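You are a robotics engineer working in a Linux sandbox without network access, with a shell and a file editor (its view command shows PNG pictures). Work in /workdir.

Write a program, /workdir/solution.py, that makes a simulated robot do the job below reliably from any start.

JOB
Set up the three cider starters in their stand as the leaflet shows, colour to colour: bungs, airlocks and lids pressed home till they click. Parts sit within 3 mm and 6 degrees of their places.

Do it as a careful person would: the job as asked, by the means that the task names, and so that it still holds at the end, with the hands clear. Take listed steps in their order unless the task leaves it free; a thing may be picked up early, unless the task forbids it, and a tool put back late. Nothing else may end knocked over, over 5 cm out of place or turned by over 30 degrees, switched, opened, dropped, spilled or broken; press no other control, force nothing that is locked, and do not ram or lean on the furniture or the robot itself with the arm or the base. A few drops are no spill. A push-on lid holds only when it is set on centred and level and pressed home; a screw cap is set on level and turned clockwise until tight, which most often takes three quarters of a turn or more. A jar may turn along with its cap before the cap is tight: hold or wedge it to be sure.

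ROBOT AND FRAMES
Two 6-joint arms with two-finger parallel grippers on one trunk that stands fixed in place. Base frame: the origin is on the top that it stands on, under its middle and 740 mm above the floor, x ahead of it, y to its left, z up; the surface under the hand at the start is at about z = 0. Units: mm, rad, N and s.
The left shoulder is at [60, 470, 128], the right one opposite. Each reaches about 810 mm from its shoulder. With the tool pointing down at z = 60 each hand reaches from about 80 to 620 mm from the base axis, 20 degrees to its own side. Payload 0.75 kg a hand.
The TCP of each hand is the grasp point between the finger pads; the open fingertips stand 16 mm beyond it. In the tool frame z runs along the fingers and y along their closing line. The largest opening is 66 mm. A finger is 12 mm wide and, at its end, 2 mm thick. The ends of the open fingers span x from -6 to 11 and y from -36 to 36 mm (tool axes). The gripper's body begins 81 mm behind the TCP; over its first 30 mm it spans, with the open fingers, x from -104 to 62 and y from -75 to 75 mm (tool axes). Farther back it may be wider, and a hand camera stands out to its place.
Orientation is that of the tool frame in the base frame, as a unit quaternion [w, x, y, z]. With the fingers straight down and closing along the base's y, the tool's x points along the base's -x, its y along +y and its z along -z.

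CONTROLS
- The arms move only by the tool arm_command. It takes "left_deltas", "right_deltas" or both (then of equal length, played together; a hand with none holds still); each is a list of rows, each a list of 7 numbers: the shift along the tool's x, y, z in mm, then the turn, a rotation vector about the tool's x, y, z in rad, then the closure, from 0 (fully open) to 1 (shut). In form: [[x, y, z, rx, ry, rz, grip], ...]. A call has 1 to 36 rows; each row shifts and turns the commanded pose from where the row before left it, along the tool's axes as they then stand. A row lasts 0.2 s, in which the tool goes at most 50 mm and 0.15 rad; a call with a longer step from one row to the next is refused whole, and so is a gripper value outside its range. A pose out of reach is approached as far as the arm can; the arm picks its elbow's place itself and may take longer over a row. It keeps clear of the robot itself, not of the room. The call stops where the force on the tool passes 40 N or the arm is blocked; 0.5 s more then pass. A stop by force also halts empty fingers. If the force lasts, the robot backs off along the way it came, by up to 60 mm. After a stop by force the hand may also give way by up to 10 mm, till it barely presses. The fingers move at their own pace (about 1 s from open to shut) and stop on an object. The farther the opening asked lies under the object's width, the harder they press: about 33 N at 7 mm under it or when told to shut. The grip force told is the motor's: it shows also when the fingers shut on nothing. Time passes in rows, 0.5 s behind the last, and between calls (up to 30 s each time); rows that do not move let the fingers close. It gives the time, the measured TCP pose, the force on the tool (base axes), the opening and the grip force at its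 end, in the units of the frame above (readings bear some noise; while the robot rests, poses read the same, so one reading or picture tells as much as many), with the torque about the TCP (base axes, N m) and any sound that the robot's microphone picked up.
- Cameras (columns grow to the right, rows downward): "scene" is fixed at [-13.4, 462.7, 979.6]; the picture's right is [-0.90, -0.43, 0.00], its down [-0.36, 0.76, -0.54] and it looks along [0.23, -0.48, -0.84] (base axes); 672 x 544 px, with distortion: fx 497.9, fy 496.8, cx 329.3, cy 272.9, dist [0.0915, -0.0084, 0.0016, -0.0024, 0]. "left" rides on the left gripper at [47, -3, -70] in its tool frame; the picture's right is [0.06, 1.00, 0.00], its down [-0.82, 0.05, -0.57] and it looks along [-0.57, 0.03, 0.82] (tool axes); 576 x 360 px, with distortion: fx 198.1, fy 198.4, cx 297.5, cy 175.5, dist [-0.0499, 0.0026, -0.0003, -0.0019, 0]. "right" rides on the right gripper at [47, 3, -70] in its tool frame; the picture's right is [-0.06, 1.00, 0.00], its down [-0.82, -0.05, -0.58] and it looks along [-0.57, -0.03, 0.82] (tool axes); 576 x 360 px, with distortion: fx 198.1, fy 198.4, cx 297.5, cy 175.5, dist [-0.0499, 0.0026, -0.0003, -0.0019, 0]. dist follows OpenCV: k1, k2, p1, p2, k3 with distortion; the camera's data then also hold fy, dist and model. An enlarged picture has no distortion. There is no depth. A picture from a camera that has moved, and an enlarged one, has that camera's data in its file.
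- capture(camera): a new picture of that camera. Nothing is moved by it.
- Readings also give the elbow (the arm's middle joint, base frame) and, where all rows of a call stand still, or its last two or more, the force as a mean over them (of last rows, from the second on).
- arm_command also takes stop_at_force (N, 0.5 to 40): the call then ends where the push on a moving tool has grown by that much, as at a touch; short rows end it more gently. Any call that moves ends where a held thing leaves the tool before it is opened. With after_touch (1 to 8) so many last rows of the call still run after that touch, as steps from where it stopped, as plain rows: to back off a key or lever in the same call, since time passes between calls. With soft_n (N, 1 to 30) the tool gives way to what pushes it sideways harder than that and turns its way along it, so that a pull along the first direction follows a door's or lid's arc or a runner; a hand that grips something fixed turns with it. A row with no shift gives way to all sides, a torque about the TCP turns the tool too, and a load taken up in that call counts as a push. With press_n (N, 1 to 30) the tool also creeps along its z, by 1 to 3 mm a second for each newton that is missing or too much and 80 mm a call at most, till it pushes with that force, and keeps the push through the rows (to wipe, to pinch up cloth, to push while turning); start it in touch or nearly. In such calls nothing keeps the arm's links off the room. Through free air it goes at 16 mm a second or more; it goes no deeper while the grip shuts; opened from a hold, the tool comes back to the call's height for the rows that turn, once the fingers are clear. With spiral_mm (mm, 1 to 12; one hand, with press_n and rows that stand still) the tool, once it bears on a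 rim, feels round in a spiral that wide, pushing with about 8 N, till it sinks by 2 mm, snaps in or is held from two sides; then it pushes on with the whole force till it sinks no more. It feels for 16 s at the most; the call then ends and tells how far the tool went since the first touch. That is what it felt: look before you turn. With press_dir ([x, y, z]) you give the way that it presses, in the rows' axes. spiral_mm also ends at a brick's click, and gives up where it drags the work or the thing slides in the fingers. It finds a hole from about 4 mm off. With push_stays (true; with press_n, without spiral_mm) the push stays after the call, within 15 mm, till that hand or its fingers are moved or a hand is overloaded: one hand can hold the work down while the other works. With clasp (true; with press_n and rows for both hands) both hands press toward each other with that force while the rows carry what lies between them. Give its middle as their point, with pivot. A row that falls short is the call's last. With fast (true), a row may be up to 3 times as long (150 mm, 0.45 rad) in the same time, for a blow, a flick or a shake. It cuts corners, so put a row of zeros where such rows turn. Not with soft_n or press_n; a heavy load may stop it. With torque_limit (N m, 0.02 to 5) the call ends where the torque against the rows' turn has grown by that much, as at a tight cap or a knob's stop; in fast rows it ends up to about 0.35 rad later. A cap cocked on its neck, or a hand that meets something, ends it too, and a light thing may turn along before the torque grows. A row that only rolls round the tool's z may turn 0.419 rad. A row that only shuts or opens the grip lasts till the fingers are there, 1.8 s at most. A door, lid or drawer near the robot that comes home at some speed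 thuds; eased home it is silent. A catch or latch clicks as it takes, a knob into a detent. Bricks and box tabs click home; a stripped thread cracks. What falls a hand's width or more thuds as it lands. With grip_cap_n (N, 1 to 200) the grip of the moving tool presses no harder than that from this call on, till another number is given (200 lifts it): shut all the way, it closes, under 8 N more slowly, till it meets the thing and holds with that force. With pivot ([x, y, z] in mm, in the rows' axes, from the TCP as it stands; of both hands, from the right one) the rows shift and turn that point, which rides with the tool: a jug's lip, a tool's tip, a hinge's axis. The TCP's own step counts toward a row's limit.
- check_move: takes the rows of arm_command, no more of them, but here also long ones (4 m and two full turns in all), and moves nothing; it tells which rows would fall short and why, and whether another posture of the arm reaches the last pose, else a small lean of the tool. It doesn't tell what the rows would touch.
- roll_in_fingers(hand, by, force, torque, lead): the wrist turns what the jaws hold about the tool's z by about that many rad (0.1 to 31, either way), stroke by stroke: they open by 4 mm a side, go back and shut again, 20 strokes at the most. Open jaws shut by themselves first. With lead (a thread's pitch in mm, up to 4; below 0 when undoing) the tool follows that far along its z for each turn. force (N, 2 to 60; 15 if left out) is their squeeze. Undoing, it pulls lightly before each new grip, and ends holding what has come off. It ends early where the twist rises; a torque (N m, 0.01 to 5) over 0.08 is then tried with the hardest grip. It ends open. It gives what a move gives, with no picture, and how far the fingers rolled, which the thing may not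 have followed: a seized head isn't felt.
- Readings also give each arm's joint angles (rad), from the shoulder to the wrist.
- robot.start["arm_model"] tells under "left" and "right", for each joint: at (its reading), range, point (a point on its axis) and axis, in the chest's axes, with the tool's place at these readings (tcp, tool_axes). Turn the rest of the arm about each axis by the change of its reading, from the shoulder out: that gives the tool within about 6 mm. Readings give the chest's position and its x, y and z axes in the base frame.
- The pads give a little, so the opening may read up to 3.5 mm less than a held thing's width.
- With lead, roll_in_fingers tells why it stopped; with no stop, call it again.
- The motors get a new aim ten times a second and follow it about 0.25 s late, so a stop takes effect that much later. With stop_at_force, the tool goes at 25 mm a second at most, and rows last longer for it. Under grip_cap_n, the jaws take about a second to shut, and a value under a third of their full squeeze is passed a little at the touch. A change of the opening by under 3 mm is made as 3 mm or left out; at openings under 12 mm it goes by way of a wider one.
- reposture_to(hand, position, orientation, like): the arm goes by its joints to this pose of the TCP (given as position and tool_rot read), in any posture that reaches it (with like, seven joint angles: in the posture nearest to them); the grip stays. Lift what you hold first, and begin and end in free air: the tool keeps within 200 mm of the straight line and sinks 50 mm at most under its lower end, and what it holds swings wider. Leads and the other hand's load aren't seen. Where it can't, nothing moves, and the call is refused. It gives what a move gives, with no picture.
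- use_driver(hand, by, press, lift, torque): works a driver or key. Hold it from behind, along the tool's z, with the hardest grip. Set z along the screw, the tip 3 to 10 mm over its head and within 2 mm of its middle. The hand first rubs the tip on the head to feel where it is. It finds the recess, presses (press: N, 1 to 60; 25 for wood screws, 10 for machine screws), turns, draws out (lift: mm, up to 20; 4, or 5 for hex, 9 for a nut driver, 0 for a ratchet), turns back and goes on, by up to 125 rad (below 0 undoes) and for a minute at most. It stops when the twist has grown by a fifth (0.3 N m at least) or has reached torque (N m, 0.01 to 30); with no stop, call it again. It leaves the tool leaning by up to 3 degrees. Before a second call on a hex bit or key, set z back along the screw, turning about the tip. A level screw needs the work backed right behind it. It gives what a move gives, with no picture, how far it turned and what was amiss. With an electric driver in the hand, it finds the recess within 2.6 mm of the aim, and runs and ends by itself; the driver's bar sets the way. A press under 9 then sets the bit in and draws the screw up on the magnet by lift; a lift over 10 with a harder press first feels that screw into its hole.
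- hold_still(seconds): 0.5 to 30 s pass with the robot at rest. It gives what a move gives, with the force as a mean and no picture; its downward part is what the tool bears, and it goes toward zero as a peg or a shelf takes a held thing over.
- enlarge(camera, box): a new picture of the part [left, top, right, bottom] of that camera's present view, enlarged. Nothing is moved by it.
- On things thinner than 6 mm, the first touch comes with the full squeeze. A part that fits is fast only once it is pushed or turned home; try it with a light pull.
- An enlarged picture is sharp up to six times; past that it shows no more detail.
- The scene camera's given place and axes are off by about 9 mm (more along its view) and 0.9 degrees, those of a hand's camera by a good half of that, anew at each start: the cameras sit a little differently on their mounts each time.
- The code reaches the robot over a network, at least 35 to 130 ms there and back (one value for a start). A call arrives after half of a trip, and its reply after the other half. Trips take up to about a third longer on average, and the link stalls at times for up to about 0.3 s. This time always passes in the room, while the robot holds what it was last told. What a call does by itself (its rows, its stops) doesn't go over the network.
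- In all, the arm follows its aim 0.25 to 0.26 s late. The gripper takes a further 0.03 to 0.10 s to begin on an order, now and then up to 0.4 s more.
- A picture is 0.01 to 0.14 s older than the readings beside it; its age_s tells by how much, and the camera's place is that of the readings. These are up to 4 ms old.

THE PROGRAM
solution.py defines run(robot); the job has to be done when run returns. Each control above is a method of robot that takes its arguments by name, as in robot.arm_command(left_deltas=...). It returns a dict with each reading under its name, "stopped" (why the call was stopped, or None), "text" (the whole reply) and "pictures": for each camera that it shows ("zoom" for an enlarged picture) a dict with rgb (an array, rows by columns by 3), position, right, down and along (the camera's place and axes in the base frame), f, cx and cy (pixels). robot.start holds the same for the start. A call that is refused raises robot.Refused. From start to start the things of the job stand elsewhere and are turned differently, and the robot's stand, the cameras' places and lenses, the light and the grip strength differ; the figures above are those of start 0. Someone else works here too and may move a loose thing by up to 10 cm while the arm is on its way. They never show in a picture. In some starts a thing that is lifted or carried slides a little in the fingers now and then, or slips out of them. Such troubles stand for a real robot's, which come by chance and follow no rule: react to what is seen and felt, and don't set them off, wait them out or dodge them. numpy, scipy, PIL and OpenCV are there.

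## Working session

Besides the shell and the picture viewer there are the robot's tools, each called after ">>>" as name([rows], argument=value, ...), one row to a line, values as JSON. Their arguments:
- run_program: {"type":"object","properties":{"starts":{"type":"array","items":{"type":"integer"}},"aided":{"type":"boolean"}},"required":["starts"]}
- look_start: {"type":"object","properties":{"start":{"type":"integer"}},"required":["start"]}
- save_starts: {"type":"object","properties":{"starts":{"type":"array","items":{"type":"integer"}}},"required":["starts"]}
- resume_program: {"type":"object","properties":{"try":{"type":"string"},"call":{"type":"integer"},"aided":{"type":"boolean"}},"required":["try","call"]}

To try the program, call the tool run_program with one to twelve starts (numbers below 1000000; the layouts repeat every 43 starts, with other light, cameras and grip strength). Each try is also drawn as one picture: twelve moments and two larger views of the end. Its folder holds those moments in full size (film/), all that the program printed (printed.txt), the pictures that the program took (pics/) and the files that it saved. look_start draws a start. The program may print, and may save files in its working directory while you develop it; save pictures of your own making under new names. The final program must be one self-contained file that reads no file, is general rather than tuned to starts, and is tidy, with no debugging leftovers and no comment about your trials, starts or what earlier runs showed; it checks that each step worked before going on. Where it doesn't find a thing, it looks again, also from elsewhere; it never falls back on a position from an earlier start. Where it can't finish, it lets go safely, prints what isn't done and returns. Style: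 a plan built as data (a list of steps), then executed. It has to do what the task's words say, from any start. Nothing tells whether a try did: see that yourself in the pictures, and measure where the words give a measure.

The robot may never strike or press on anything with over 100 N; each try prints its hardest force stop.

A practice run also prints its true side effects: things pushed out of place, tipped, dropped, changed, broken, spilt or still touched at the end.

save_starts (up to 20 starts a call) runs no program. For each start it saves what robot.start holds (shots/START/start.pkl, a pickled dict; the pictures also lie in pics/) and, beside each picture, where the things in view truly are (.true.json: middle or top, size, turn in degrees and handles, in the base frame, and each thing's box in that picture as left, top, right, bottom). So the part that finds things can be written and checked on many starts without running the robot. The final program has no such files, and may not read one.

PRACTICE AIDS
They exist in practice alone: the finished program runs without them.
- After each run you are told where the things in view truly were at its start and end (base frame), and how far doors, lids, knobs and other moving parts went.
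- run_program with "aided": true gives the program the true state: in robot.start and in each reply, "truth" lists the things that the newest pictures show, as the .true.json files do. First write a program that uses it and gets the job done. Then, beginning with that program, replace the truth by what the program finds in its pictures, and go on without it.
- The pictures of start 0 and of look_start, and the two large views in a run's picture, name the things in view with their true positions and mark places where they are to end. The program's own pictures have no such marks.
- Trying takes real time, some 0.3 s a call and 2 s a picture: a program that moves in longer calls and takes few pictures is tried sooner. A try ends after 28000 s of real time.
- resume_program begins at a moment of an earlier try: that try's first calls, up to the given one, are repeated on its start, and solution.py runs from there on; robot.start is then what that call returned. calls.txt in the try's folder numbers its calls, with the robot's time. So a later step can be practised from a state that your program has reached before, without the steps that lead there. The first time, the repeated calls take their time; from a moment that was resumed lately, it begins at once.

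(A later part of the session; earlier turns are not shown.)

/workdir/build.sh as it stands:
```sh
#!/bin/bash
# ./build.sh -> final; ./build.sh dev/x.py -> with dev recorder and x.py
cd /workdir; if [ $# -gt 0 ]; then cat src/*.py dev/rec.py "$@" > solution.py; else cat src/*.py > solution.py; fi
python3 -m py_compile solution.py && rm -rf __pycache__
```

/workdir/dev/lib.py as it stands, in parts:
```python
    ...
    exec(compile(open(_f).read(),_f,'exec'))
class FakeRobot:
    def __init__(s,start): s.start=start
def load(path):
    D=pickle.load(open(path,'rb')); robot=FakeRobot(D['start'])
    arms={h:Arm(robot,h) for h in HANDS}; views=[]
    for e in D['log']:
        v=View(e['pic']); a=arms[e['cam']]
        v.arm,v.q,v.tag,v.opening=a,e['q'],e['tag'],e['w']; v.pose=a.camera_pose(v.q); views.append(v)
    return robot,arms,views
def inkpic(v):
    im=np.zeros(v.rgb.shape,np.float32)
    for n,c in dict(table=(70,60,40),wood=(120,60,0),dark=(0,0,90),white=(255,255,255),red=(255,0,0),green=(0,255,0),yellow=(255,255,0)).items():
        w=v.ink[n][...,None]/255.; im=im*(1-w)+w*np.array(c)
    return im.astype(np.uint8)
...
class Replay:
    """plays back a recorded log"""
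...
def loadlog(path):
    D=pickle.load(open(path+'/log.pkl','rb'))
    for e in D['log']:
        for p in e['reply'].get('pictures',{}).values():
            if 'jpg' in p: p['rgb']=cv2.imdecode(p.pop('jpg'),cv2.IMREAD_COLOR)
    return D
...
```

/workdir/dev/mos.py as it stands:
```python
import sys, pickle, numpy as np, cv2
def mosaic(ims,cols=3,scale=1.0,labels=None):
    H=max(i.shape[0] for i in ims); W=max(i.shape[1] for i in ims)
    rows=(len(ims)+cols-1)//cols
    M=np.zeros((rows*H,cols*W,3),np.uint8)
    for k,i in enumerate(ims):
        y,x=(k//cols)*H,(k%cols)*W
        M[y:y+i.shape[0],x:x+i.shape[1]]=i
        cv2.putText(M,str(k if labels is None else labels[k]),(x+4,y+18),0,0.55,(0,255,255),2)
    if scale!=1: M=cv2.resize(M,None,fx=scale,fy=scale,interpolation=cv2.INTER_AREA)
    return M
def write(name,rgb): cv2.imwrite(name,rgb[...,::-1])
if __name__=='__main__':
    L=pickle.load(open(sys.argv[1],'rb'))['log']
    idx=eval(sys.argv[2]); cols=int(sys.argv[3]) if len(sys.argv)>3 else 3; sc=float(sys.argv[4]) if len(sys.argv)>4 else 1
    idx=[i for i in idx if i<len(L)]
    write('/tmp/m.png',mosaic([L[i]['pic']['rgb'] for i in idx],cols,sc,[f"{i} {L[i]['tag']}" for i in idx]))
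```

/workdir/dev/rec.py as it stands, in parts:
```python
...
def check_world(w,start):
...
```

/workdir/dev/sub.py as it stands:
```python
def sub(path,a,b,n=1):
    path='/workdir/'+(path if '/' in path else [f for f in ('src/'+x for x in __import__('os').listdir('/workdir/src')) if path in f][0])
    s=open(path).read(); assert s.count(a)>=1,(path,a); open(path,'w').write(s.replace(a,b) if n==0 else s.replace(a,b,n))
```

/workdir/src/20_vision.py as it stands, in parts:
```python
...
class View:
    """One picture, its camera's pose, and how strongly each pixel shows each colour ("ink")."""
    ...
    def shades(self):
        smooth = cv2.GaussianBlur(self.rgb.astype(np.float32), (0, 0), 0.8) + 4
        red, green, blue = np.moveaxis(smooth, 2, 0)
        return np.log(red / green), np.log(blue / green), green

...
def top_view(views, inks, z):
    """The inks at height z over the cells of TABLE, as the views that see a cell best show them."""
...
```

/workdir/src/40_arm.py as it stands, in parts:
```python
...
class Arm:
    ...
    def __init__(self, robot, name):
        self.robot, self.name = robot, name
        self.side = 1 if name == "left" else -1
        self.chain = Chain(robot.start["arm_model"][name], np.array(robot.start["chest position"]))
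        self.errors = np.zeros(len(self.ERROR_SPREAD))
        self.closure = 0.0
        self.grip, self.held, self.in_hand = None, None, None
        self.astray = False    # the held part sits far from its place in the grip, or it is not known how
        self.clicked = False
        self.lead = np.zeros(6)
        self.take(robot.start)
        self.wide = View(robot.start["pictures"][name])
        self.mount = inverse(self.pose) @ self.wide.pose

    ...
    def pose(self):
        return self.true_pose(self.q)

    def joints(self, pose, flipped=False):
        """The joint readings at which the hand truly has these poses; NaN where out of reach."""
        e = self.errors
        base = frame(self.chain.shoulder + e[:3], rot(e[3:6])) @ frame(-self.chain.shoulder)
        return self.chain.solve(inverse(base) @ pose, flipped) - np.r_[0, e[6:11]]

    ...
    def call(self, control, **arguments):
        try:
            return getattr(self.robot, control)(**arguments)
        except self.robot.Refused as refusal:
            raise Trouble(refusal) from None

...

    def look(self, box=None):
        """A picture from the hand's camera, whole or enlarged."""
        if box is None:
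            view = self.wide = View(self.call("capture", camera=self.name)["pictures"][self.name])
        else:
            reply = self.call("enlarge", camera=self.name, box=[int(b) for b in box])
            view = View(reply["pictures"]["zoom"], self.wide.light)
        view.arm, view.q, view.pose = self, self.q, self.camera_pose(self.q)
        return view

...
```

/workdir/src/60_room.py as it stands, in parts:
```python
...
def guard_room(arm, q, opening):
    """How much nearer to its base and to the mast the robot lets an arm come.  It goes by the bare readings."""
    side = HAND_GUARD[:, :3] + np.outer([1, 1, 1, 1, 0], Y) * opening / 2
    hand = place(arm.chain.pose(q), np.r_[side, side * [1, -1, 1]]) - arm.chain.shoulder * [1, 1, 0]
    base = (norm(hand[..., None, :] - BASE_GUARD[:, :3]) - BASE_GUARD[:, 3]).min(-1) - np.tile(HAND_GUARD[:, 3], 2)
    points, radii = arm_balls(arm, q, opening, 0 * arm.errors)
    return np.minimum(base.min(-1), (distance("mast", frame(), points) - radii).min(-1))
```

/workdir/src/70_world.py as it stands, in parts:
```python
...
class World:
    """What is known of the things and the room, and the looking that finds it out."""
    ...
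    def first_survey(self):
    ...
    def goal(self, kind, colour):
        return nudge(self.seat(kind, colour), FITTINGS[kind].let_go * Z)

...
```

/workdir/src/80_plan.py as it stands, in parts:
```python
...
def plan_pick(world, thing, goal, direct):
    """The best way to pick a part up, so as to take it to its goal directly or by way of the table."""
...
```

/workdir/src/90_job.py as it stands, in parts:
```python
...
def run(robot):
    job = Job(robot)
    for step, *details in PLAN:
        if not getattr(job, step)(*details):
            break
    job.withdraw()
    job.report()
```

```bash
cd /workdir && export OMP_NUM_THREADS=1 OPENBLAS_NUM_THREADS=1 && sed -n '/^TABLE/,/^def match/p' src/20_vision.py; cat dev/mkcache.py; ls cache | wc -l; ls cache | tr '\n' ' '; cat > /tmp/w1.py <<'E'
exec(open('/workdir/dev/lib.py').read())
R=Replay('/workdir/runs/044_start37'); w=World(R); V=[]
f=World.find_walls
def g(s,views): V.extend(views); f(s,views)
World.find_walls=g; w.first_survey(); print(w.walls)
T=top_view(V,['table'],0)['table']; print(T.shape)
im=np.uint8(np.clip(T,0,1)*255)[::-1,::-1]; im=cv2.resize(im,None,fx=3,fy=3,interpolation=cv2.INTER_NEAREST)
cv2.imwrite('/tmp/m.png',im)
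for a in w.arms: a.robot=None
pickle.dump(dict(errors=[a.errors for a in w.arms],things=[dict(t.__dict__) for t in w.fixtures+w.parts],feet=w.feet,walls=w.walls),open('/tmp/w37.pkl','wb'))
E
time python3 /tmp/w1.py
```

```text
TABLE = (span(-160, 840), span(-900, 900))
PATTERNS = {
    "stand": (32, [*((colour, 0.25, grid(span(x - 30, x + 30), [-42, -39])) for colour, x in SOCKETS.items()),
                   ("wood", 0.25, grid(span(-140, 140, 8), [-28, 40])),
                   ("wood", -0.25, grid(span(-140, 140, 8), [-66, 66]))], span(0, 357, 3), 0.55),
    "holder": (26, [("level", 1, grid(span(-80, 80), [-17, -13, 13, 17])),
                    ("level", -0.8, grid(span(-80, 80), [-27, 27])),
                    ("level", 0.6, grid([-80, -72, -28, 28, 72, 80], span(-12, 12))),
                    ("level", -0.2, grid([-90, 90], span(-16, 16))),
                    ("level", -0.6, grid([-55, 0, 55], [0]))], span(0, 175, 5), 0.5),
    "leaflet": (0, [("white", 1, grid([6, 14], span(-200, 200, 8))),
                    ("white", -1, grid([-6, -14], span(-200, 200, 8))),
                    ("table", 0.5, grid([-14, 14], [-230, -220, 220, 230])),
                    ("table", 0.5, grid([-14], span(-200, 200, 8)))], span(-40, 40, 2), 0.9),
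}
LEAFLET_LEAN = 0.33


def close_up(kind, pose):
    return LYING_BOTTLE if kind == "bottle" and tilt(pose) > 0.8 else CLOSE_UPS[kind]


# ------------------------------------------------------------------ vision

class View:
    """One picture, its camera's pose, and how strongly each pixel shows each colour ("ink")."""

    def __init__(self, picture, light=None):
        self.rgb = np.asarray(picture["rgb"])
        self.size = np.array(self.rgb.shape[1::-1])
        axes = np.c_[picture["right"], picture["down"], picture["along"]]
        self.pose = frame(picture["position"], Rotation.from_matrix(axes).as_matrix())
        self.focal = np.array([picture["f"], picture.get("fy", picture["f"])])
        self.middle = np.array([picture["cx"], picture["cy"]])
        self.distortion = picture.get("dist", [0] * 5)
        self.enlarged = not any(self.distortion)
        self.lenient = False   # whether any contrast may stand in for a faint colour
        self.light = self.table_light() if light is None else light
        self.ink = self.inks()

    def shades(self):
        smooth = cv2.GaussianBlur(self.rgb.astype(np.float32), (0, 0), 0.8) + 4
        red, green, blue = np.moveaxis(smooth, 2, 0)
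        return np.log(red / green), np.log(blue / green), green

    def table_light(self):
        """The table's tint and brightness, against which all colours are judged."""
        a, b, level = self.shades()
        table = (a > 0) & (a < 0.3) & (b < -0.15) & (b > -0.5) & (level > 0.55 * np.percentile(level, 85))
        table |= table.sum() < 500
        return np.array([np.median(c[table]) for c in (a, b, level)], np.float32)

    def inks(self):
        a, b, level = self.shades()
        a, b, level = a - self.light[0], b - self.light[1], level / self.light[2]
        ink = {
            "red": ramp(a, 0.2, 0.5) * ramp(b, -0.2, 0) * ramp(level * np.exp(a), 0.22, 0.4),
            "green": ramp(-a, 0.2, 0.4) * ramp(-b, -0.2, -0.05),
            "yellow": ramp(-b, 0.12, 0.36) * ramp(-abs(a - 0.06), -0.3, -0.15),
            "white": ramp(b, 0.05, 0.17) * ramp(level, 0.4, 0.6) * ramp(-abs(a + 0.1), -0.25, -0.15),
            "wood": ramp(-level, -0.75, -0.55) * ramp(a, -0.05, 0.05),
            "table": ramp(-abs(a), -0.14, -0.08) * ramp(-abs(b), -0.16, -0.09) * ramp(level, 0.4, 0.55),
        }
        ink["level"] = ramp(level / cv2.GaussianBlur(level, (0, 0), 12), 0.6, 1.4)
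        ink["juice"] = np.maximum.reduce([ramp(-b, 0.1, 0.3), ink["red"], ink["green"]])
        ink["dark"] = ramp(-level, -0.65, -0.42) * (1 - ink["juice"]) * ramp(-a, -0.2, -0.08)
        dark = cv2.morphologyEx(np.uint8(ink["dark"] > 0.6), cv2.MORPH_OPEN, np.ones((5, 5)))
        _, labels = cv2.connectedComponents(dark)
        fingers = np.isin(labels, np.r_[labels[-1], labels[:, 0], labels[:, -1]]) & (labels > 0)
        ink["blocked"] = cv2.dilate(np.uint8(fingers), np.ones((7, 7)))
        return {name: (value * 255.0).astype(np.uint8) for name, value in ink.items()}

    def distort(self, flat):
        k1, k2, p1, p2, _ = self.distortion
        x, y = flat[..., 0], flat[..., 1]
        r = np.minimum(x * x + y * y, 6)
        skewed = np.stack([2 * p1 * x * y + p2 * (r + 2 * x * x), p1 * (r + 2 * y * y) + 2 * p2 * x * y], -1)
        return flat * (1 + k1 * r + k2 * r * r)[..., None] + skewed

    def local(self, points):
        return (points - origin(self.pose)) @ self.pose[:3, :3]

    def project(self, points):
        local = self.local(points)
        flat = np.clip(local[..., :2] / np.maximum(local[..., 2:], 1e-3), -4, 4)
        return self.distort(flat) * self.focal + self.middle

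    def ground(self, pixel, z):
        """Where the ray through a pixel meets the height z; None if it does not go down."""
        flat = seen = (np.asarray(pixel) - self.middle) / self.focal
        for _ in range(8):
            flat = flat + seen - self.distort(flat)
        ray = unit(self.pose[:3, :3] @ np.r_[flat, 1])
        return origin(self.pose) + ray * (z - self.pose[2, 3]) / ray[2] if ray[2] < -0.2 else None

    def sample(self, image, pixels):
        flat = pixels.reshape(-1, 2).astype(np.float32)
        padded = np.resize(flat, (len(flat) // 1024 + 1, 1024, 2))
        values = cv2.remap(image, padded, None, cv2.INTER_LINEAR, borderMode=cv2.BORDER_REPLICATE)
        return values.reshape(-1, *image.shape[2:])[:len(flat)].reshape(pixels.shape[:-1] + image.shape[2:]) / 255.0

    def inside(self, pixels):
        return ((pixels > 3) & (pixels < self.size - 4)).all(-1)

    def sees(self, pixels):
        return self.inside(pixels) & (self.sample(self.ink["blocked"], pixels) < 0.5)

    def hull(self, edge, pose):
        """The corners of a convex body's outline; None if it reaches behind the camera."""
        local = self.local(place(pose, edge.points))
        if local[:, 2].min() < 8:
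            return None
        flat = (local[:, :2] / local[:, 2:] * 500).astype(np.float32)
        return edge.points[cv2.convexHull(flat, returnPoints=False)[:, 0]]

    def contour(self, edges, colour, pose):
        """Points along a shape's edges: (ink, points in the shape's frame, pixels, outward normals)."""
        found = []
        hulls = [None if e.inner is not None else self.hull(e, pose) for e in edges]
        for edge, hull in zip(edges, hulls):
            if edge.inner is None and hull is None:
                continue
            line = edge.points if hull is None else np.r_[hull, hull[:1]]
            local = self.local(place(pose, line))
            depth = np.maximum(local[:, 2:], 8)
            run = np.r_[0, np.cumsum(norm(np.diff(local[:, :2] / depth, axis=0)))] * self.focal[0]
            count = int(np.clip(run[-1] / 2.5, 12, 140))
            at = (np.arange(count) + 0.5) * run[-1] / count
            k = np.clip(np.searchsorted(run, at) - 1, 0, len(line) - 2)
            share = ((at - run[k]) / np.maximum(run[k + 1] - run[k], 1e-9))[:, None]
            share = share * depth[k] / (share * depth[k] + (1 - share) * depth[k + 1])
            points = line[k] + share * (line[k + 1] - line[k])
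            pixels = self.project(place(pose, points))
            along = unit(self.project(place(pose, points + 0.05 * unit(line[k + 1] - line[k]))) - pixels)
            normals = along[:, ::-1] * [1, -1]
            keep = self.inside(pixels)
            if hull is None:
                outward = self.project(place(pose, points + 0.01 * (points - edge.inner))) - pixels
                normals = normals * np.sign((normals * outward).sum(1))[:, None]
                if edge.seen_from:
                    sight = unit(place(inverse(pose), origin(self.pose)[None]) - points)
                    keep &= {"side": (unit(points - edge.inner) * sight).sum(1) > 0.02,
                             "above": sight[:, 2] > 0.45, "below": sight[:, 2] < -0.45}[edge.seen_from]
            for other, body in zip(edges, hulls):
                if hull is not None and body is not None and other is not edge and other.ink == edge.ink:
                    polygon = self.project(place(pose, body)).astype(np.float32)
                    keep &= [cv2.pointPolygonTest(polygon, tuple(p), True) < -1.0 for p in pixels]
            found.append((colour if edge.ink == "own" else edge.ink, points, pixels, normals, keep))
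        return found

    def step(self, ink, pixels, normals, width=2.0):
        """How much the ink falls off across the given contour points."""
        def fall(image):
            return self.sample(image, pixels - normals * width) - self.sample(image, pixels + normals * width)

        if ink == "any":
            return np.minimum(norm(fall(self.rgb)) * 1000 / self.light[2], 1)
        if self.lenient and ink in COLOURS + ("white",):
            return np.maximum(fall(self.ink[ink]), self.step("any", pixels, normals, width) / 2)
        return fall(self.ink[ink])

    def nearest_edges(self, ink, pixels, normals, reach):
        """The offsets along the normals to the edges in the picture, and which of them are clear."""
        offsets = np.arange(-reach, reach + 0.1, 0.5)
        across = normals[:, None]
        line = pixels[:, None] + across * offsets[:, None]
        strength = sum(self.step(ink, line, across, width) for width in (1.0, 2.0)) / 2
        best = np.argmax(strength * (1 - 0.4 * (offsets / reach) ** 2), 1)
        offset = offsets[best]
        for _ in range(2):
            line = pixels[:, None] + across * (offset[:, None] + span(-3, 3, 0.5))[..., None]
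            colours = self.sample(self.rgb, line)
            outer = colours[:, -3:].mean(1, keepdims=True)
            contrast = colours[:, :3].mean(1, keepdims=True) - outer
            share = np.clip(((colours - outer) * contrast).sum(2) / ((contrast ** 2).sum(2) + 1e-9), 0, 1)
            offset = offset + np.clip((share.sum(1) - 6.5) / 2, -1, 1)
        return offset, (strength.max(1) > 0.25) & (norm(contrast[:, 0]) * 255 > 0.07 * self.light[2])

    def trace(self, edges, colour, pose, reach):
        """Matches a shape's contour: (points, pixels found, normals, points in sight, points in all)."""
        parts, in_sight, total = [np.zeros((0, 7))], 0, 0
        for ink, points, pixels, normals, keep in self.contour(edges, colour, pose):
            total += (keep | ~self.inside(pixels)).sum()
            if ink != "dark":
                keep = keep & self.sees(pixels)
            if keep.any():
                points, pixels, normals = points[keep], pixels[keep], normals[keep]
                offset, clear = self.nearest_edges(ink, pixels, normals, reach)
                parts.append(np.c_[points, pixels + normals * offset[:, None], normals][clear])
                in_sight += keep.sum()
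        return (*np.split(np.vstack(parts), [3, 5], axis=1), in_sight, total)

    def silhouette(self, edges, pose):
        mask = np.zeros(self.rgb.shape[:2], np.uint8)
        for hull in (self.hull(e, pose) for e in edges if e.inner is None):
            if hull is not None:
                cv2.fillPoly(mask, [np.round(self.project(place(pose, hull)) * 8).astype(np.int32)], 1, shift=3)
        return mask > 0

    def block(self, edges, pose):
        """Marks what a shape hides as out of sight."""
        self.ink["blocked"] |= 255 * cv2.dilate(np.uint8(self.silhouette(edges, pose)), np.ones((9, 9)))


@dataclass
class Fit:
    """A fitted pose; `support` is the share of the contour in sight that lies on edges in the picture."""
    pose: np.ndarray
    support: float = 0.0
    in_sight: float = 0.0
    merit: float = 0.0         # contour points on edges, less those that are not
    information: np.ndarray = None
    pull: np.ndarray = None


def fit_shape(views, edges, colour, guess, spread, reaches=(5, 3, 2), start=None):
    """Moves a shape from `guess`, which is good to `spread` (shift, turn), onto its edges in the views.

    In pictures that are not enlarged, blur may swell the shape by a fraction of a pixel."""
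    prior = np.diag(1 / np.r_[spread, 1e-3 if any(view.enlarged for view in views) else 0.3] ** 2)
    pose, swell = guess if start is None else start, 0.0
    for reach in reaches:
        traces = [view.trace(edges, colour, pose, reach) for view in views]
        if sum(len(t[0]) for t in traces) < 8:
            return Fit(guess, in_sight=sum(t[3] for t in traces) / max(sum(t[4] for t in traces), 1))
        for _ in range(2):
            steps = np.r_[np.zeros((1, 6)), np.diag([0.01] * 3 + [1e-4] * 3)]
            poses = nudge(pose, steps[:, :3], steps[:, 3:])
            misses = np.hstack([((view.project(place(poses, points)) - pixels) * normals).sum(-1)
                                for view, (points, pixels, normals, _, _) in zip(views, traces)])
            slope = np.c_[(misses[1:] - misses[0]).T / steps[1:].sum(1), np.ones(misses.shape[1])]
            miss = misses[0] + swell
            weight = 1 / (1 + (miss / (0.3 * reach)) ** 2) / 0.5 ** 2
            information, pull = slope.T @ (slope * weight[:, None]), slope.T @ (weight * miss)
            change = -np.linalg.solve(information + prior, pull + prior @ np.r_[gap(guess, pose), swell])
            pose, swell = nudge(pose, change[:3], change[3:6]), swell + change[6]
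    pull = pull + information @ change
    pull[6] += prior[6, 6] * swell
    coupling = information[:6, 6] / (information[6, 6] + prior[6, 6])
    tolerance = np.clip(0.4 * norm(slope[:, :3]), 1.2, 3)
    in_sight, matched = sum(t[3] for t in traces), (abs(miss + slope @ change) < tolerance).sum()
    return Fit(pose, matched / in_sight, in_sight / sum(t[4] for t in traces), 2 * matched - in_sight,
               information[:6, :6] - np.outer(coupling, information[6, :6]), pull[:6] - coupling * pull[6])


def best_shift(views, edges, colour, pose, shifts, width=2.0):
    """The pose, moved by that one of the shifts which puts most of the contour on edges."""
    score = np.zeros(len(shifts))
    for view in views:
        for ink, points, _, normals, keep in view.contour(edges, colour, pose):
            keep[1::2] = False
            if keep.any():
                pixels = view.project(place(pose, points[keep]) + shifts[:, None])
                score += (view.step(ink, pixels, normals[keep], width) * view.inside(pixels)).sum(1)
    return nudge(pose, shifts[np.argmax(score)])


def shifts_within(reach, step):
    return grid(span(-reach, reach, step), span(-reach, reach, step), [0])


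def rest_poses(rests, yaws=12):
    """The poses over the origin in which a part rests in these ways."""
    return [frame(z * Z, rot(yaw * Z) @ rot(np.radians(degrees) * Y)) for degrees, z in rests
            for yaw in np.arange(yaws if 0 < degrees < 180 else 1) * 2 * np.pi / yaws]


def patches(view, ink):
    """The patches of an ink that could lie on the table nearby, as (mask, middle, place, area in mm2)."""
    mask = cv2.morphologyEx(np.uint8(ink > 110), cv2.MORPH_CLOSE, np.ones((3, 3)))
    count, labels, stats, middles = cv2.connectedComponentsWithStats(mask)
    for k in range(1, count):
        spot = view.ground(middles[k], 15)
        if spot is not None and stats[k, 4] >= 50 and norm(local := view.local(spot)) < 620:
            yield np.uint8(labels == k), middles[k], spot, stats[k, 4] * local[2] ** 3 / norm(local) / view.focal.prod()


def blobs(view, colour):
    """The patches of one colour that could be a small part that lies free: (mask, middle)."""
    for mask, middle, _, area in patches(view, view.ink[colour]):
        if 220 < area < 2900:
            outline = cv2.findContours(mask, cv2.RETR_EXTERNAL, cv2.CHAIN_APPROX_SIMPLE)[0]
            blob = cv2.drawContours(np.zeros_like(mask), outline, -1, 1, -1)
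            around = cv2.dilate(blob, np.ones((13, 13))) > cv2.dilate(blob, np.ones((7, 7)))
            if np.mean(np.maximum(view.ink["table"], view.ink["wood"])[around]) > 130:
                yield blob > 0, middle


def overlap(view, blob, kind, pose):
    shape = view.silhouette(OUTLINES[kind], pose)
    return (shape & blob).sum() / max((shape | blob).sum(), 1)


def recognise(view, colour, blob, middle, doubt):
    """The kind of part that matches a blob best, as (overlap, kind, fit); the camera's pose is good to `doubt`."""
    best = (0, None, None)
    for kind in ("bell",) if colour == "white" else ("bung", "airlock", "lid"):
        guesses = [nudge(pose, view.ground(middle, pose[2, 3]) * [1, 1, 0]) for pose in rest_poses(RESTS[kind][:1])]
        scores = [overlap(view, blob, kind, pose) for pose in guesses]
        for k in np.argsort(scores)[::-1][:3]:
            if scores[k] > max(0.5, max(scores) - 0.1):
                spread = [10, 10, doubt[0], doubt[1], doubt[1], 0.3]
                fit = fit_shape([view], OUTLINES[kind], colour, guesses[k], spread, (4, 3, 2))
                score = overlap(view, blob, kind, fit.pose) * fit.support
                if score > best[0]:
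                    best = (score, kind, fit)
    return best


def small_parts(view, doubt=(1.5, 0.01)):
    """The small parts that lie free in a view, as (score, kind, colour, fit)."""
    for colour in COLOURS + ("white",):
        for blob, middle in blobs(view, colour):
            score, kind, fit = recognise(view, colour, blob, middle, doubt)
            if kind and fit.in_sight > 0.6:
                yield score, kind, colour, fit


def likely_rests(view, kind, colour, pixel, leaning):
    """The likeliest poses of a part near a pixel: resting on the table in any way, or leaning on something."""
    fits, large = [], kind == "bottle"
    poses, spread = rest_poses(RESTS[kind], 24 if large else 12), [5, 5, 0.5, 0.01, 0.01, 0.2]
    if leaning:
        poses = [nudge(pose, -underside(kind, pose) * Z) for pose in rest_poses(grid([30, 60, 120, 150], [0]))]
        spread = [5, 5, 1, 0.15, 0.15, 0.15]
    for pose in poses:
        edges, guess = close_up(kind, pose), nudge(pose, view.ground(pixel, pose[2, 3]) * [1, 1, 0])
        guess = best_shift([view], edges, colour, guess, shifts_within(32 if large else 8, 2))
        fits.append(fit_shape([view], edges, colour, guess, spread, (4, 3, 2)))
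    return [fit.pose for fit in sorted(fits, key=lambda fit: -fit.merit)[:5]]


def banded(view, pose, colour):
    """Whether a bottle at this pose shows a band of this colour; None if it is seen too much from its top to tell."""
    if abs(unit(origin(view.pose) - origin(pose)) @ axis(pose)) > 0.85:
        return None
    band = place(pose, rings((28, -19), (28, -10), (28, -1)))
    middles = place(pose, rings((0, -19), (0, -10), (0, -1)))
    pixels = view.project(band[(unit(band - middles) * unit(origin(view.pose) - band)).sum(1) > 0.2])
    own, white = (view.sample(view.ink[ink], pixels).sum() / max(len(pixels), 1) for ink in (colour, "white"))
    return own > 0.15 and own + white > 0.5


def bell_showing(view, foot):
    """How white the place of a starter's bell looks; None if the view does not reach down there."""
    points = place(foot, rings((2, 182), (5, 182)))
    pixels = view.project(points)
    seen = view.sees(pixels) & (unit(origin(view.pose) - points)[:, 2] > 0.7)
    return view.sample(view.ink["white"], pixels)[seen].mean() if seen.mean() > 0.3 else None


def bell_offset(view, foot):
    """The shift from the middle of a starter's cup to its bell; None if too little of the bell shows."""
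    view.ink["blocked"][~view.silhouette([Edge(rings((13.7, 190)))], foot)] = 255
    start = best_shift([view], BELL_TOP, None, foot, shifts_within(3.5, 0.5))
    fit = fit_shape([view], BELL_TOP, None, foot, [3, 3, 0.01, 1e-4, 1e-4, 1e-4], (5, 3, 2), start)
    return (origin(fit.pose) - origin(foot)) * [1, 1, 0] if fit.support > 0.7 and fit.in_sight > 0.4 else None


def facing(views, pose):
    """The views that have a place in sight."""
    spot = origin(pose)
    return [view for view in views
            if view.local(spot)[2] > 0 and norm(view.local(spot)) < 620 and view.sees(view.project(spot[None]))[0]]


def top_view(views, inks, z):
    """The inks at height z over the cells of TABLE, as the views that see a cell best show them."""
    points = grid(*TABLE, [z])
    total, weights = np.zeros((len(points), len(inks))), np.full(len(points), 1e-3)
    for view in views:
        local = view.local(points)
        near = np.flatnonzero((local[:, 2] > 0.45 * norm(local)) & (norm(local) < 750))
        pixels = view.project(points[near])
        weight = view.sees(pixels) * (300 / norm(local[near])) ** 4
        total[near] += np.stack([view.sample(view.ink[name], pixels) * weight for name in inks], -1)
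        weights[near] += weight
    return dict(zip(inks, np.float32(total / weights[:, None]).T.reshape(-1, len(TABLE[0]), len(TABLE[1]))))


def match(views, z, probes, yaws, needed):
exec(open('/workdir/dev/lib.py').read())
import os,io,contextlib
def one(run):
    name='/workdir/cache/'+run.split('/')[-1]+'.pkl'
    if os.path.exists(name): return
    if '010_' in run:
        r,arms,V,G=load_cal(run); D=pickle.load(open(run+'/log.pkl','rb')); pics=[e['pic'] for e in D['log']]; T=truth_list(r.start)
        keep=[k for k,v in enumerate(V) if not v.enlarged]; V=[V[k] for k in keep]; pics=[pics[k] for k in keep]
    else:
        R=Replay(run); w=World(R); got=[]; fw=w.find_walls
        w.find_walls=lambda views:(got.extend(views),fw(views)); w.first_survey(); V=got
        pics=[list(e['reply']['pictures'].values())[0] for e in R.log[:R.i] if e['name']=='capture']
        TT=dict(truth=list({(x['name'],tuple(x['centre'])):x for e in R.log[:R.i] for x in e['reply'].get('truth') or []}.values())); T=truth_list(TT)
        with contextlib.redirect_stdout(io.StringIO()): G=check_world(w,TT)
    pickle.dump(dict(pics=pics,poses=[v.pose for v in V],G=G,T=T),open(name,'wb'))
if __name__=='__main__':
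    from multiprocessing import Pool
    with Pool(2) as p: p.map(one,sorted(sum((glob.glob('/workdir/runs/%s'%a) for a in sys.argv[1:]),[])),1)
42
010_start0.pkl 010_start1.pkl 010_start10.pkl 010_start11.pkl 010_start2.pkl 010_start3.pkl 010_start4.pkl 010_start5.pkl 010_start6.pkl 010_start7.pkl 010_start8.pkl 010_start9.pkl 020_start0.pkl 020_start1.pkl 020_start10.pkl 020_start11.pkl 020_start12.pkl 020_start13.pkl 020_start4.pkl 020_start5.pkl 020_start6.pkl 020_start7.pkl 020_start8.pkl 020_start9.pkl 021_start11.pkl 021_start12.pkl 021_start14.pkl 021_start15.pkl 021_start16.pkl 021_start17.pkl 021_start18.pkl 021_start19.pkl 021_start2.pkl 021_start3.pkl 021_start6.pkl 021_start8.pkl bells_021.pkl bells_025.pkl bells_026.pkl held_021.pkl held_025.pkl rooms.pk [ 780.  616. -564.]
(251, 451)
real	1m25.665s
user	0m48.357s
sys	0m1.043s
```

View /tmp/m.png

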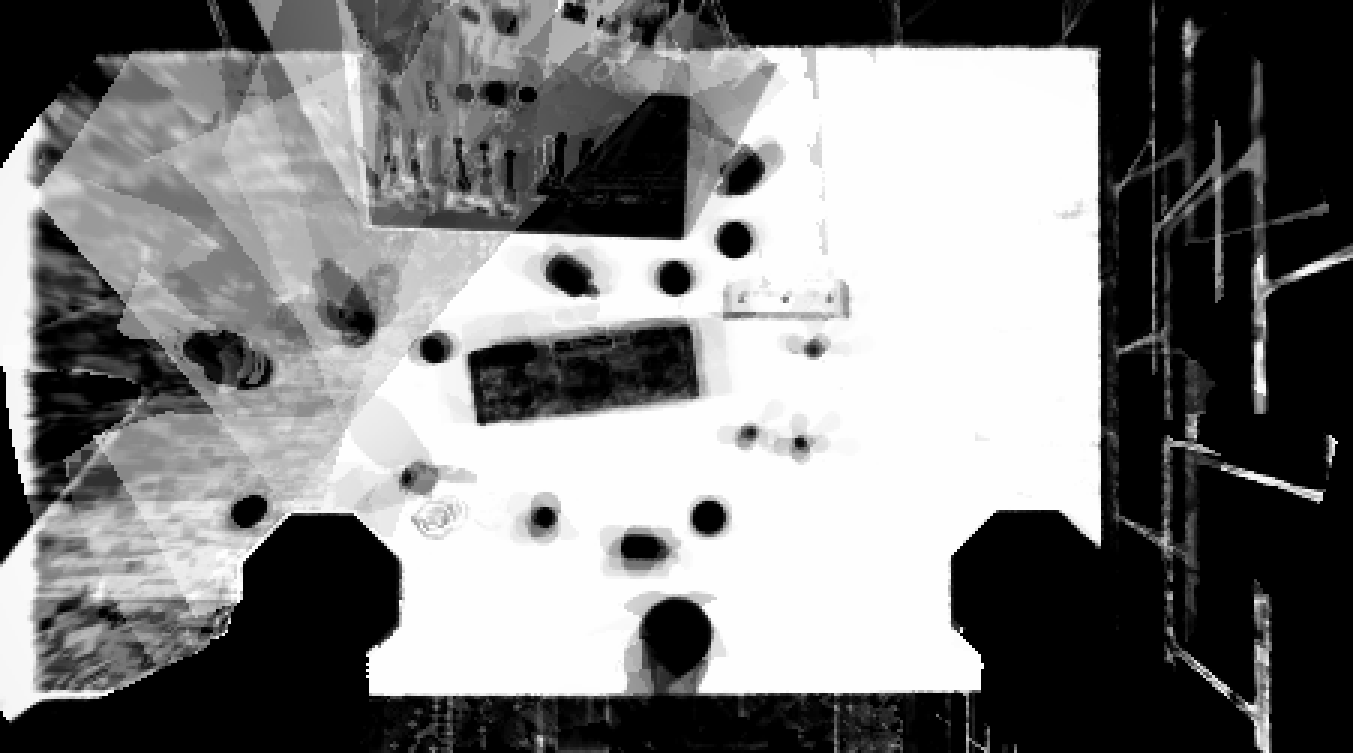

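```bash
cd /workdir && export OMP_NUM_THREADS=1 OPENBLAS_NUM_THREADS=1 && cat > /tmp/w2.py <<'E'
exec(open('/workdir/dev/lib.py').read())
D=loadlog('/workdir/runs/044_start37'); P=[p for e in D['log'] if e['name']=='capture' for k,p in e['reply']['pictures'].items() if k=='left'][:9]
ims=[]
for p in P:
    v=View(p); print(v.light, (v.ink['table']>128).mean().round(2)); ims.append(np.hstack([v.rgb,inkpic(v)]))
im=np.vstack([np.hstack(ims[k:k+2]) for k in (0,2,4,6)]); cv2.imwrite('/tmp/m.png',cv2.resize(im,None,fx=.65,fy=.65,interpolation=cv2.INTER_AREA)[...,::-1])
E
python3 /tmp/w2.py; grep -h "gauge" runs/0{25,26,27,44}_*/printed.txt | sed 's/.*walls//; s/holder.*//' | tr '\n' ' '
```

```text
[  0.22  -0.37 140.31] 0.51
[  0.17  -0.24 121.79] 0.37
[  0.16  -0.23 118.54] 0.33
[  0.21  -0.35 128.58] 0.46
[  0.22  -0.36 134.19] 0.46
[  0.23  -0.37 122.36] 0.48
[  0.21  -0.36 140.32] 0.43
[  0.22  -0.36 124.28] 0.39
[  0.23  -0.36 124.33] 0.5
 [ 736.  624. -828.]   [ 788.  772. -676.]   [ 780.  876. -572.]   [ 780.  872. -572.]   [ 784.  772. -672.]   [ 784.  768. -676.]   [ 788.  880. -564.]   [ 788.  772. -668.]   [ 780.  876. -568.]   [ 788.  824. -620.]   [ 780.  776. -668.]   [ 776.  716. -724.]   [ 688.  768. -672.]   [ 744.  720. -732.]   [ 684.  728. -720.]   [ 784.  880. -564.]   [ 780.  772. -672.]   [ 784.  668. -776.]   [ 784.  872. -572.]   [ 792.  776. -668.]   [ 780.  772. -672.]   [ 784.  872. -572.]   [ 788.  772. -672.]   [ 784.  876. -568.]   [ 736.  628. -828.]   [ 784.  772. -676.]   [ 688.  772. -672.]   [ 780.  872. -572.]   [ 744.  720. -724.]   [ 784.  768. -676.]   [ 684.  724. -720.]   [ 788.  884. -568.]   [ 784.  772. -668.]   [ 784.  876. -568.]   [ 776.  788. -672.]   [ 788.  824. -624.]   [ 784.  772. -676.]   [ 776.  768. -672.]   [ 776.  720.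 -720.]   [ 780.  612. -564.]   [ 744.  720. -732.]   [ 684.  724. -720.]   [ 768.  720. -716.]   [ 780.  872. -564.]  
```

View /tmp/m.png

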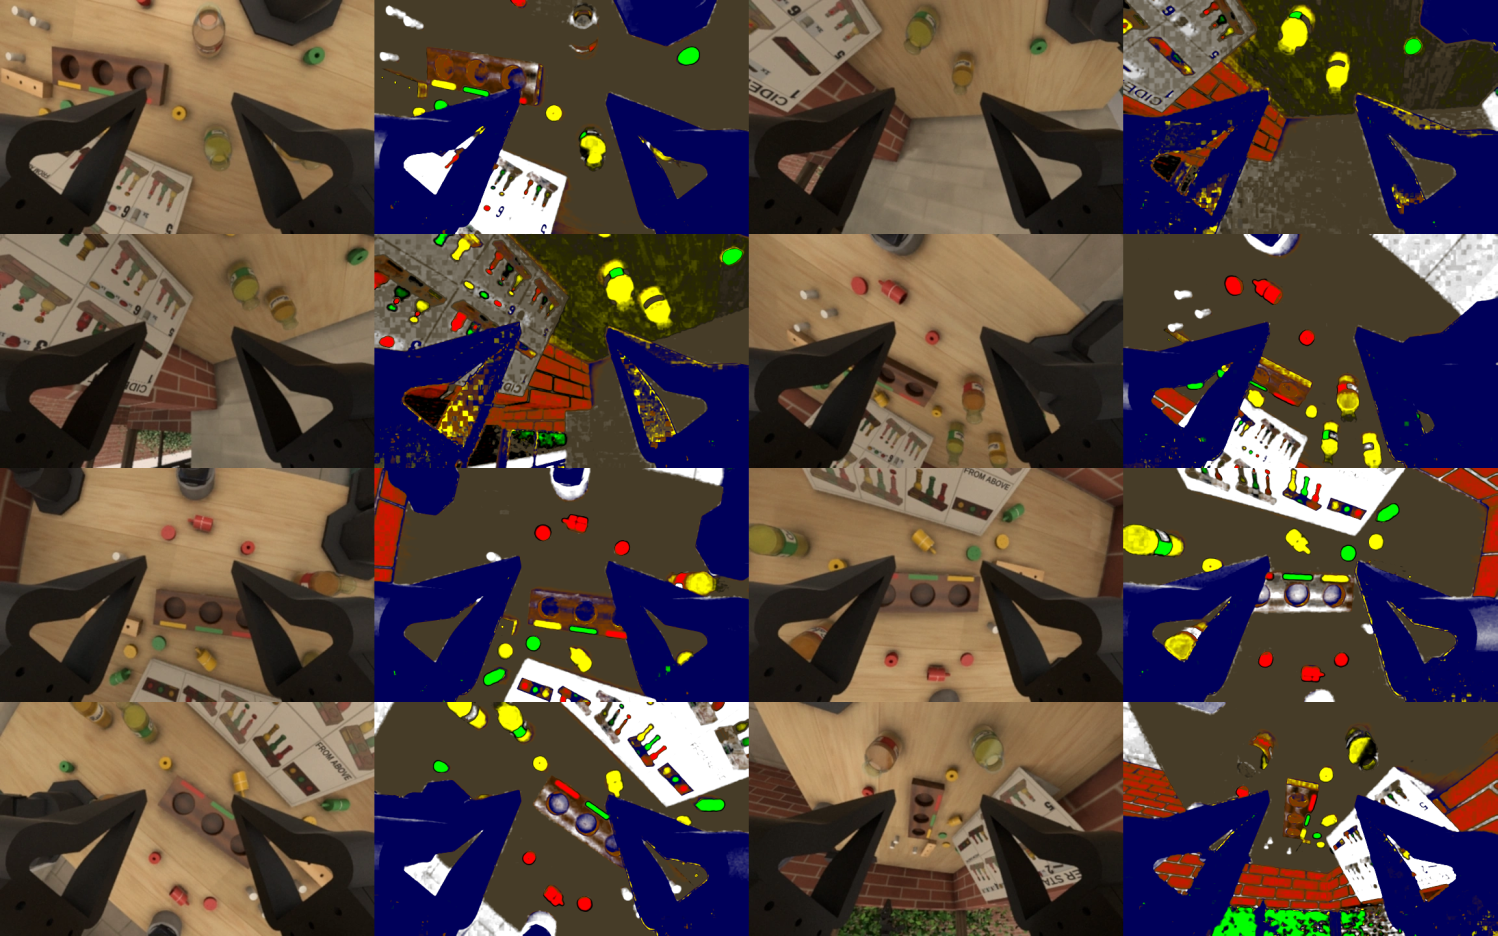

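```bash
cd /workdir && export OMP_NUM_THREADS=1 OPENBLAS_NUM_THREADS=1 && cat > /tmp/w3.py <<'E'
import sys,pickle,glob,numpy as np,cv2
def est(rgb):
    smooth=cv2.GaussianBlur(rgb.astype(np.float32),(0,0),0.8)[::3,::3]+4; r,g,bl=np.moveaxis(smooth,2,0); a,b,level=np.log(r/g),np.log(bl/g),g
    t=(a>0)&(a<0.3)&(b<-0.15)&(b>-0.5)&(level>0.55*np.percentile(level,85)); out=[]
    if t.sum()<55: t[:]=True
    out.append([np.median(c[t]) for c in (a,b,level)])
    for p,wd in ((25,.06),(15,.07),(10,.08)):
        u=t&(b<np.percentile(b[t],p)+wd); out.append([np.median(c[u]) for c in (a,b,level)])
    return np.array(out),t.mean()
def one(p):
    try: L=pickle.load(open(p,'rb'))['log']
    except Exception: return []
    R=[]
    for i,e in enumerate(L):
        if e['name']=='capture':
            for k,q in e['reply']['pictures'].items():
                rgb=cv2.imdecode(q['jpg'],cv2.IMREAD_COLOR) if 'jpg' in q else np.asarray(q['rgb'])
                R.append((p.split('/')[-2],k,i,e['tag'],*est(rgb)))
    return R
if __name__=='__main__':
    from multiprocessing import Pool
    with Pool(2) as P: R=sum(P.map(one,sorted(glob.glob('/workdir/runs/02[567]_*/log.pkl')+glob.glob('/workdir/runs/044_*/log.pkl'))),[])
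    pickle.dump(R,open('/tmp/w3.pkl','wb')); D=[]; M=[]
    for key in sorted({r[:2] for r in R}):
        S=[r for r in R if r[:2]==key]; E=np.array([r[4] for r in S]); m=np.median(E[:,0],0); D.append(E-m); M.append(m)
        bad=(abs(E[:,:,:2]-m[:2]).max(2)>0.04).sum(0)
        if bad.any(): print(key,m.round(2),len(S),bad,[r[3] for r,e in zip(S,E) if abs(e[0,:2]-m[:2]).max()>.04][:6])
    D=np.vstack(D); print(len(D),'outliers',(abs(D[:,:,:2]).max(2)>0.04).sum(0),(abs(D[:,:,:2]).max(2)>0.07).sum(0)); print('median change',np.median(D-D[:,:1],0).round(3)); print('tints',np.min(M,0).round(2),np.max(M,0).round(2))
E
time python3 /tmp/w3.py | cut -c1-220 | tail -40
```

```text
('025_start46', 'right') [  0.17  -0.31 147.48] 22 [2 0 0 0] ['put green airlock', 'top green bung']
('025_start48', 'right') [ 1.2000e-01 -2.7000e-01  1.4603e+02] 31 [9 8 8 3] ['put yellow airlock', 'put bell', 'top red airlock', 'put bell', 'top red airlock', 'put bell']
('025_start50', 'right') [  0.19  -0.31 147.24] 52 [9 4 4 4] ['put red airlock', 'top red bung', 'top red airlock', 'top red airlock', 'top red airlock', 'top red airlock']
('025_start53', 'left') [ 1.2000e-01 -2.4000e-01  1.3899e+02] 59 [0 0 1 1] []
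('025_start54', 'left') [  0.17  -0.28 146.18] 54 [2 0 2 2] ['put yellow airlock', 'top yellow bung']
('025_start56', 'left') [ 1.1000e-01 -2.1000e-01  1.8012e+02] 45 [1 2 2 2] ['put green airlock']
('025_start58', 'left') [ 6.0000e-02 -2.4000e-01  1.5429e+02] 53 [2 1 1 1] ['put green airlock', 'top green bung']
('025_start60', 'left') [ 1.4000e-01 -2.8000e-01  1.5954e+02] 37 [2 0 2 2] ['put yellow airlock', 'top yellow bung']
('025_start60', 'right') [ 1.0000e-01 -2.5000e-01  1.3044e+02] 48 [0 0 1 2] []
('026_start49', 'right') [  0.18  -0.33 144.06] 41 [9 0 0 0] ['put yellow airlock', 'top yellow bung', 'put red airlock', 'top red bung', 'put bell', 'top yellow airlock']
('026_start51', 'left') [ 1.1000e-01 -2.5000e-01  1.6928e+02] 33 [0 0 0 1] []
('026_start51', 'right') [ 8.0000e-02 -2.4000e-01  1.4621e+02] 39 [0 3 3 3] []
('026_start52', 'left') [ 1.2000e-01 -2.8000e-01  1.3812e+02] 57 [0 0 1 1] []
('026_start55', 'right') [ 1.3000e-01 -2.8000e-01  1.4129e+02] 40 [1 1 1 1] ['put yellow airlock']
('026_start61', 'right') [ 8.0000e-02 -2.4000e-01  1.6019e+02] 25 [2 2 2 2] ['put green airlock', 'top green bung']
('026_start62', 'right') [ 1.2000e-01 -1.8000e-01  1.6758e+02] 27 [1 2 2 2] ['put green airlock']
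('026_start91', 'left') [  0.17  -0.29 155.61] 58 [2 2 2 1] ['put red airlock', 'top red bung']
('026_start91', 'right') [ 1.300e-01 -2.600e-01  1.836e+02] 32 [1 0 1 1] ['put yellow airlock']
('026_start97', 'left') [  0.14  -0.28 123.37] 110 [0 0 0 1] []
('027_start86', 'left') [  0.2   -0.33 126.53] 21 [1 0 0 0] ['']
('027_start92', 'left') [ 1.4000e-01 -2.8000e-01  1.4605e+02] 39 [0 0 0 1] []
('027_start93', 'right') [ 1.3000e-01 -2.8000e-01  1.3746e+02] 17 [1 1 1 1] ['table']
('027_start95', 'left') [ 1.1000e-01 -2.5000e-01  1.7904e+02] 34 [0 1 1 2] []
('027_start96', 'left') [  0.18  -0.32 148.05] 36 [0 0 0 1] []
('027_start99', 'left') [ 1.1000e-01 -2.8000e-01  1.4985e+02] 36 [0 0 1 1] []
('044_start1', 'right') [ 1.0000e-01 -2.1000e-01  1.9073e+02] 25 [0 0 0 2] []
('044_start12', 'right') [ 1.3000e-01 -2.8000e-01  1.3711e+02] 30 [1 0 1 1] ['put red airlock']
('044_start33', 'right') [ 1.3000e-01 -2.6000e-01  1.5634e+02] 38 [0 0 1 1] []
('044_start37', 'left') [  0.22  -0.36 124.43] 9 [2 0 0 0] ['', '']
('044_start49', 'right') [  0.19  -0.33 143.52] 40 [9 0 0 0] ['put yellow airlock', 'top yellow bung', 'put green airlock', 'top green bung', 'put red airlock', 'top red bung']
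('044_start51', 'left') [ 1.1000e-01 -2.5000e-01  1.6622e+02] 31 [0 0 0 1] []
('044_start51', 'right') [ 9.0000e-02 -2.4000e-01  1.4706e+02] 37 [0 2 2 2] []
('044_start80', 'left') [  0.14  -0.24 130.73] 52 [0 0 1 1] []
3038 outliers [57 29 41 44] [48 22 23 31]
median change [[ 0.     0.     0.   ]
 [ 0.001 -0.003  0.248]
 [ 0.001 -0.003  0.229]
 [ 0.001 -0.003  0.302]]
tints [ 5.0000e-02 -3.6000e-01  1.1615e+02] [ 2.2000e-01 -1.8000e-01  1.9073e+02]
real	0m32.591s
user	0m40.576s
sys	0m3.544s
```

```bash
cd /workdir && export OMP_NUM_THREADS=1 OPENBLAS_NUM_THREADS=1 && cat > /tmp/e1.py <<'E'
exec(open('/workdir/dev/sub.py').read())
sub('vision','''    def shades(self):
        smooth = cv2.GaussianBlur(self.rgb.astype(np.float32), (0, 0), 0.8) + 4
        red, green, blue = np.moveaxis(smooth, 2, 0)
        return np.log(red / green), np.log(blue / green), green

    def table_light(self):
        """The table's tint and brightness, against which all colours are judged."""
        a, b, level = self.shades()
        table = (a > 0) & (a < 0.3) & (b < -0.15) & (b > -0.5) & (level > 0.55 * np.percentile(level, 85))
        table |= table.sum() < 500
        return np.array([np.median(c[table]) for c in (a, b, level)], np.float32)

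    def inks(self):
        a, b, level = self.shades()
''','''    def inks(self):
        a, b, level = shades(self.rgb)
''')
sub('vision','''class View:
    """One picture, its camera's pose, and how strongly each pixel shows each colour ("ink")."""

    def __init__(self, picture, light=None):
''','''def shades(rgb):
    """Each pixel's tint (red and blue against green) and brightness."""
    red, green, blue = np.moveaxis(cv2.GaussianBlur(np.float32(rgb), (0, 0), 0.8) + 4, 2, 0)
    return np.log(red / green), np.log(blue / green), green


def table_light(rgb):
    """The table's tint and brightness, against which all colours are judged."""
    a, b, level = shades(rgb)
    table = (a > 0) & (a < 0.3) & (b < -0.15) & (b > -0.5) & (level > 0.55 * np.percentile(level, 85))
    table |= table.sum() < 500
    table &= b < np.percentile(b[table], 25) + 0.06    # grey and white things are bluer
    return np.array([np.median(c[table]) for c in (a, b, level)], np.float32)


class View:
    """One picture, its camera's pose, and how strongly each pixel shows each colour ("ink")."""

    def __init__(self, picture, light):
''')
sub('vision','''        self.light = self.table_light() if light is None else light
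''','''        self.light = light
''')
sub('arm','''        self.wide = View(robot.start["pictures"][name])
''','''        self.lights = []
        self.wide = self.wide_view(robot.start)
''')
sub('arm','''    def look(self, box=None):
        """A picture from the hand's camera, whole or enlarged."""
        if box is None:
            view = self.wide = View(self.call("capture", camera=self.name)["pictures"][self.name])
''','''    def wide_view(self, reply):
        """A whole picture in its own light, or in the camera's usual one if something else passes for the table."""
        picture = reply["pictures"][self.name]
        self.lights.append(table_light(picture["rgb"]))
        light, usual = self.lights[-1], np.median(self.lights, 0)
        return View(picture, light if abs(light - usual)[:2].max() < 0.04 else usual)

    def look(self, box=None):
        """A picture from the hand's camera, whole or enlarged."""
        if box is None:
            view = self.wide = self.wide_view(self.call("capture", camera=self.name))
''')
s=open('/workdir/dev/lib.py').read()
s=s.replace("class FakeRobot:","_vinit=View.__init__\nView.__init__=lambda s,p,light=None: _vinit(s,p,table_light(p['rgb']) if light is None else light)\nclass FakeRobot:",1)
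open('/workdir/dev/lib.py','w').write(s)
E
python3 /tmp/e1.py; grep -n "View(" src/*.py
cat > /tmp/w4.py <<'E'
exec(open('/workdir/dev/lib.py').read())
import io,contextlib
def one(run):
    R=Replay(run); w=World(R); w.first_survey()
    TT=dict(truth=list({(x['name'],tuple(x['centre'])):x for e in R.log[:R.i] for x in e['reply'].get('truth') or []}.values()))
    o=io.StringIO()
    with contextlib.redirect_stdout(o): check_world(w,TT)
    txt=run.split('/')[-1]+' '+o.getvalue().strip()+' '+str(w.arms[0].wide.light.dtype)
    if run.endswith('t37'):
        t=next(t for t in w.parts if str(t)=='green bung'); way=plan_pick(w,t,w.goal('bung','green'),True); a=way.arm
        txt+='\n  pick lean %d cost %.1f guard %.1f'%(way.grip.lean,way.cost,guard_room(a,np.linspace(a.joints(t.pose@way.hand,way.above[4]<0),way.above,5),way.grip.opening).min())
    return txt
if __name__=='__main__':
    from multiprocessing import Pool
    with Pool(2) as p:
        for r in p.imap(one,['/workdir/runs/044_start%d'%k for k in (37,49,51,80,1,12)]): print(r,flush=True)
E
time python3 /tmp/w4.py
```

```text
src/40_arm.py:248:        return View(picture, light if abs(light - usual)[:2].max() < 0.04 else usual)
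src/40_arm.py:256:            view = View(reply["pictures"]["zoom"], self.wide.light)
044_start37 gauge [ 3.  -1.2] -0.27 err [ 1.1  0.7  1.2  0.4  1.3  0.6  0.3 18.4  0.6  0.6  0.7  0.7  1.2  0.8  0.1  0.3] BAD ['green airlock'] walls [ 780.  876. -564.] holder [ 436. -148.] leaflet [532. 204.] float32
  pick lean -25 cost 2.1 guard 18.4
044_start49 gauge [-7.6  0.7] 0.43 err [0.9 0.8 0.8 0.7 0.4 0.6 0.7 0.4 0.8 0.8 0.5 0.7 0.5 0.9 0.3 0.3]  [] walls [ 744.  720. -732.] holder [ 396. -304.] leaflet [544. -44.] float32
044_start51 gauge [-0.9  2.5] -0.81 err [0.5 1.5 0.3 0.3 0.6 0.3 0.9 0.2 0.3 0.4 0.8 0.3 0.7 0.4 0.8 0.5]  [] walls [ 684.  728. -720.] holder [ 344. -296.] leaflet [464. -40.] float32
044_start80 gauge [ 3.6 -1.8] -0.12 err [1.6 0.8 1.2 0.5 1.8 0.6 0.5 1.2 0.9 0.9 1.1 0.9 1.4 0.7 0.3 0.7]  [] walls [ 776.  876. -564.] holder [ 436. -148.] leaflet [528. 196.] float32
044_start1 gauge [-5.1  1. ] 0.31 err [0.6 0.6 0.8 1.1 0.4 0.9 0.1 0.3 0.3 0.9 0.8 0.4 0.5 0.6 0.6 0.6]  [] walls [ 784.  772. -676.] holder [ 444. -252.] leaflet [560.  24.] float32
044_start12 gauge [4.  0.8] -0.05 err [0.9 0.3 1.3 0.2 0.9 0.1 0.6 0.3 0.5 0.4 0.4 0.2 0.2 0.5 0.4 0.5]  [] walls [ 776.  768. -668.] holder [ 436. -252.] leaflet [580.  28.] float32
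real	3m10.887s
user	4m29.964s
sys	0m2.364s
```

```bash
cd /workdir && ./build.sh && awk 'length>120' solution.py; python3 -m pyflakes solution.py 2>/dev/null | head; rm -rf old/src_045; cp -r src old/src_045; cp solution.py old/solution_045.py; ls runs | sed 's/.*_start//' | sort -nu | tail -5 | tr '\n' ' '; grep -n "DEV\|pickle\|open(" solution.py | head -3
```

```text
96 97 98 99 143 
```

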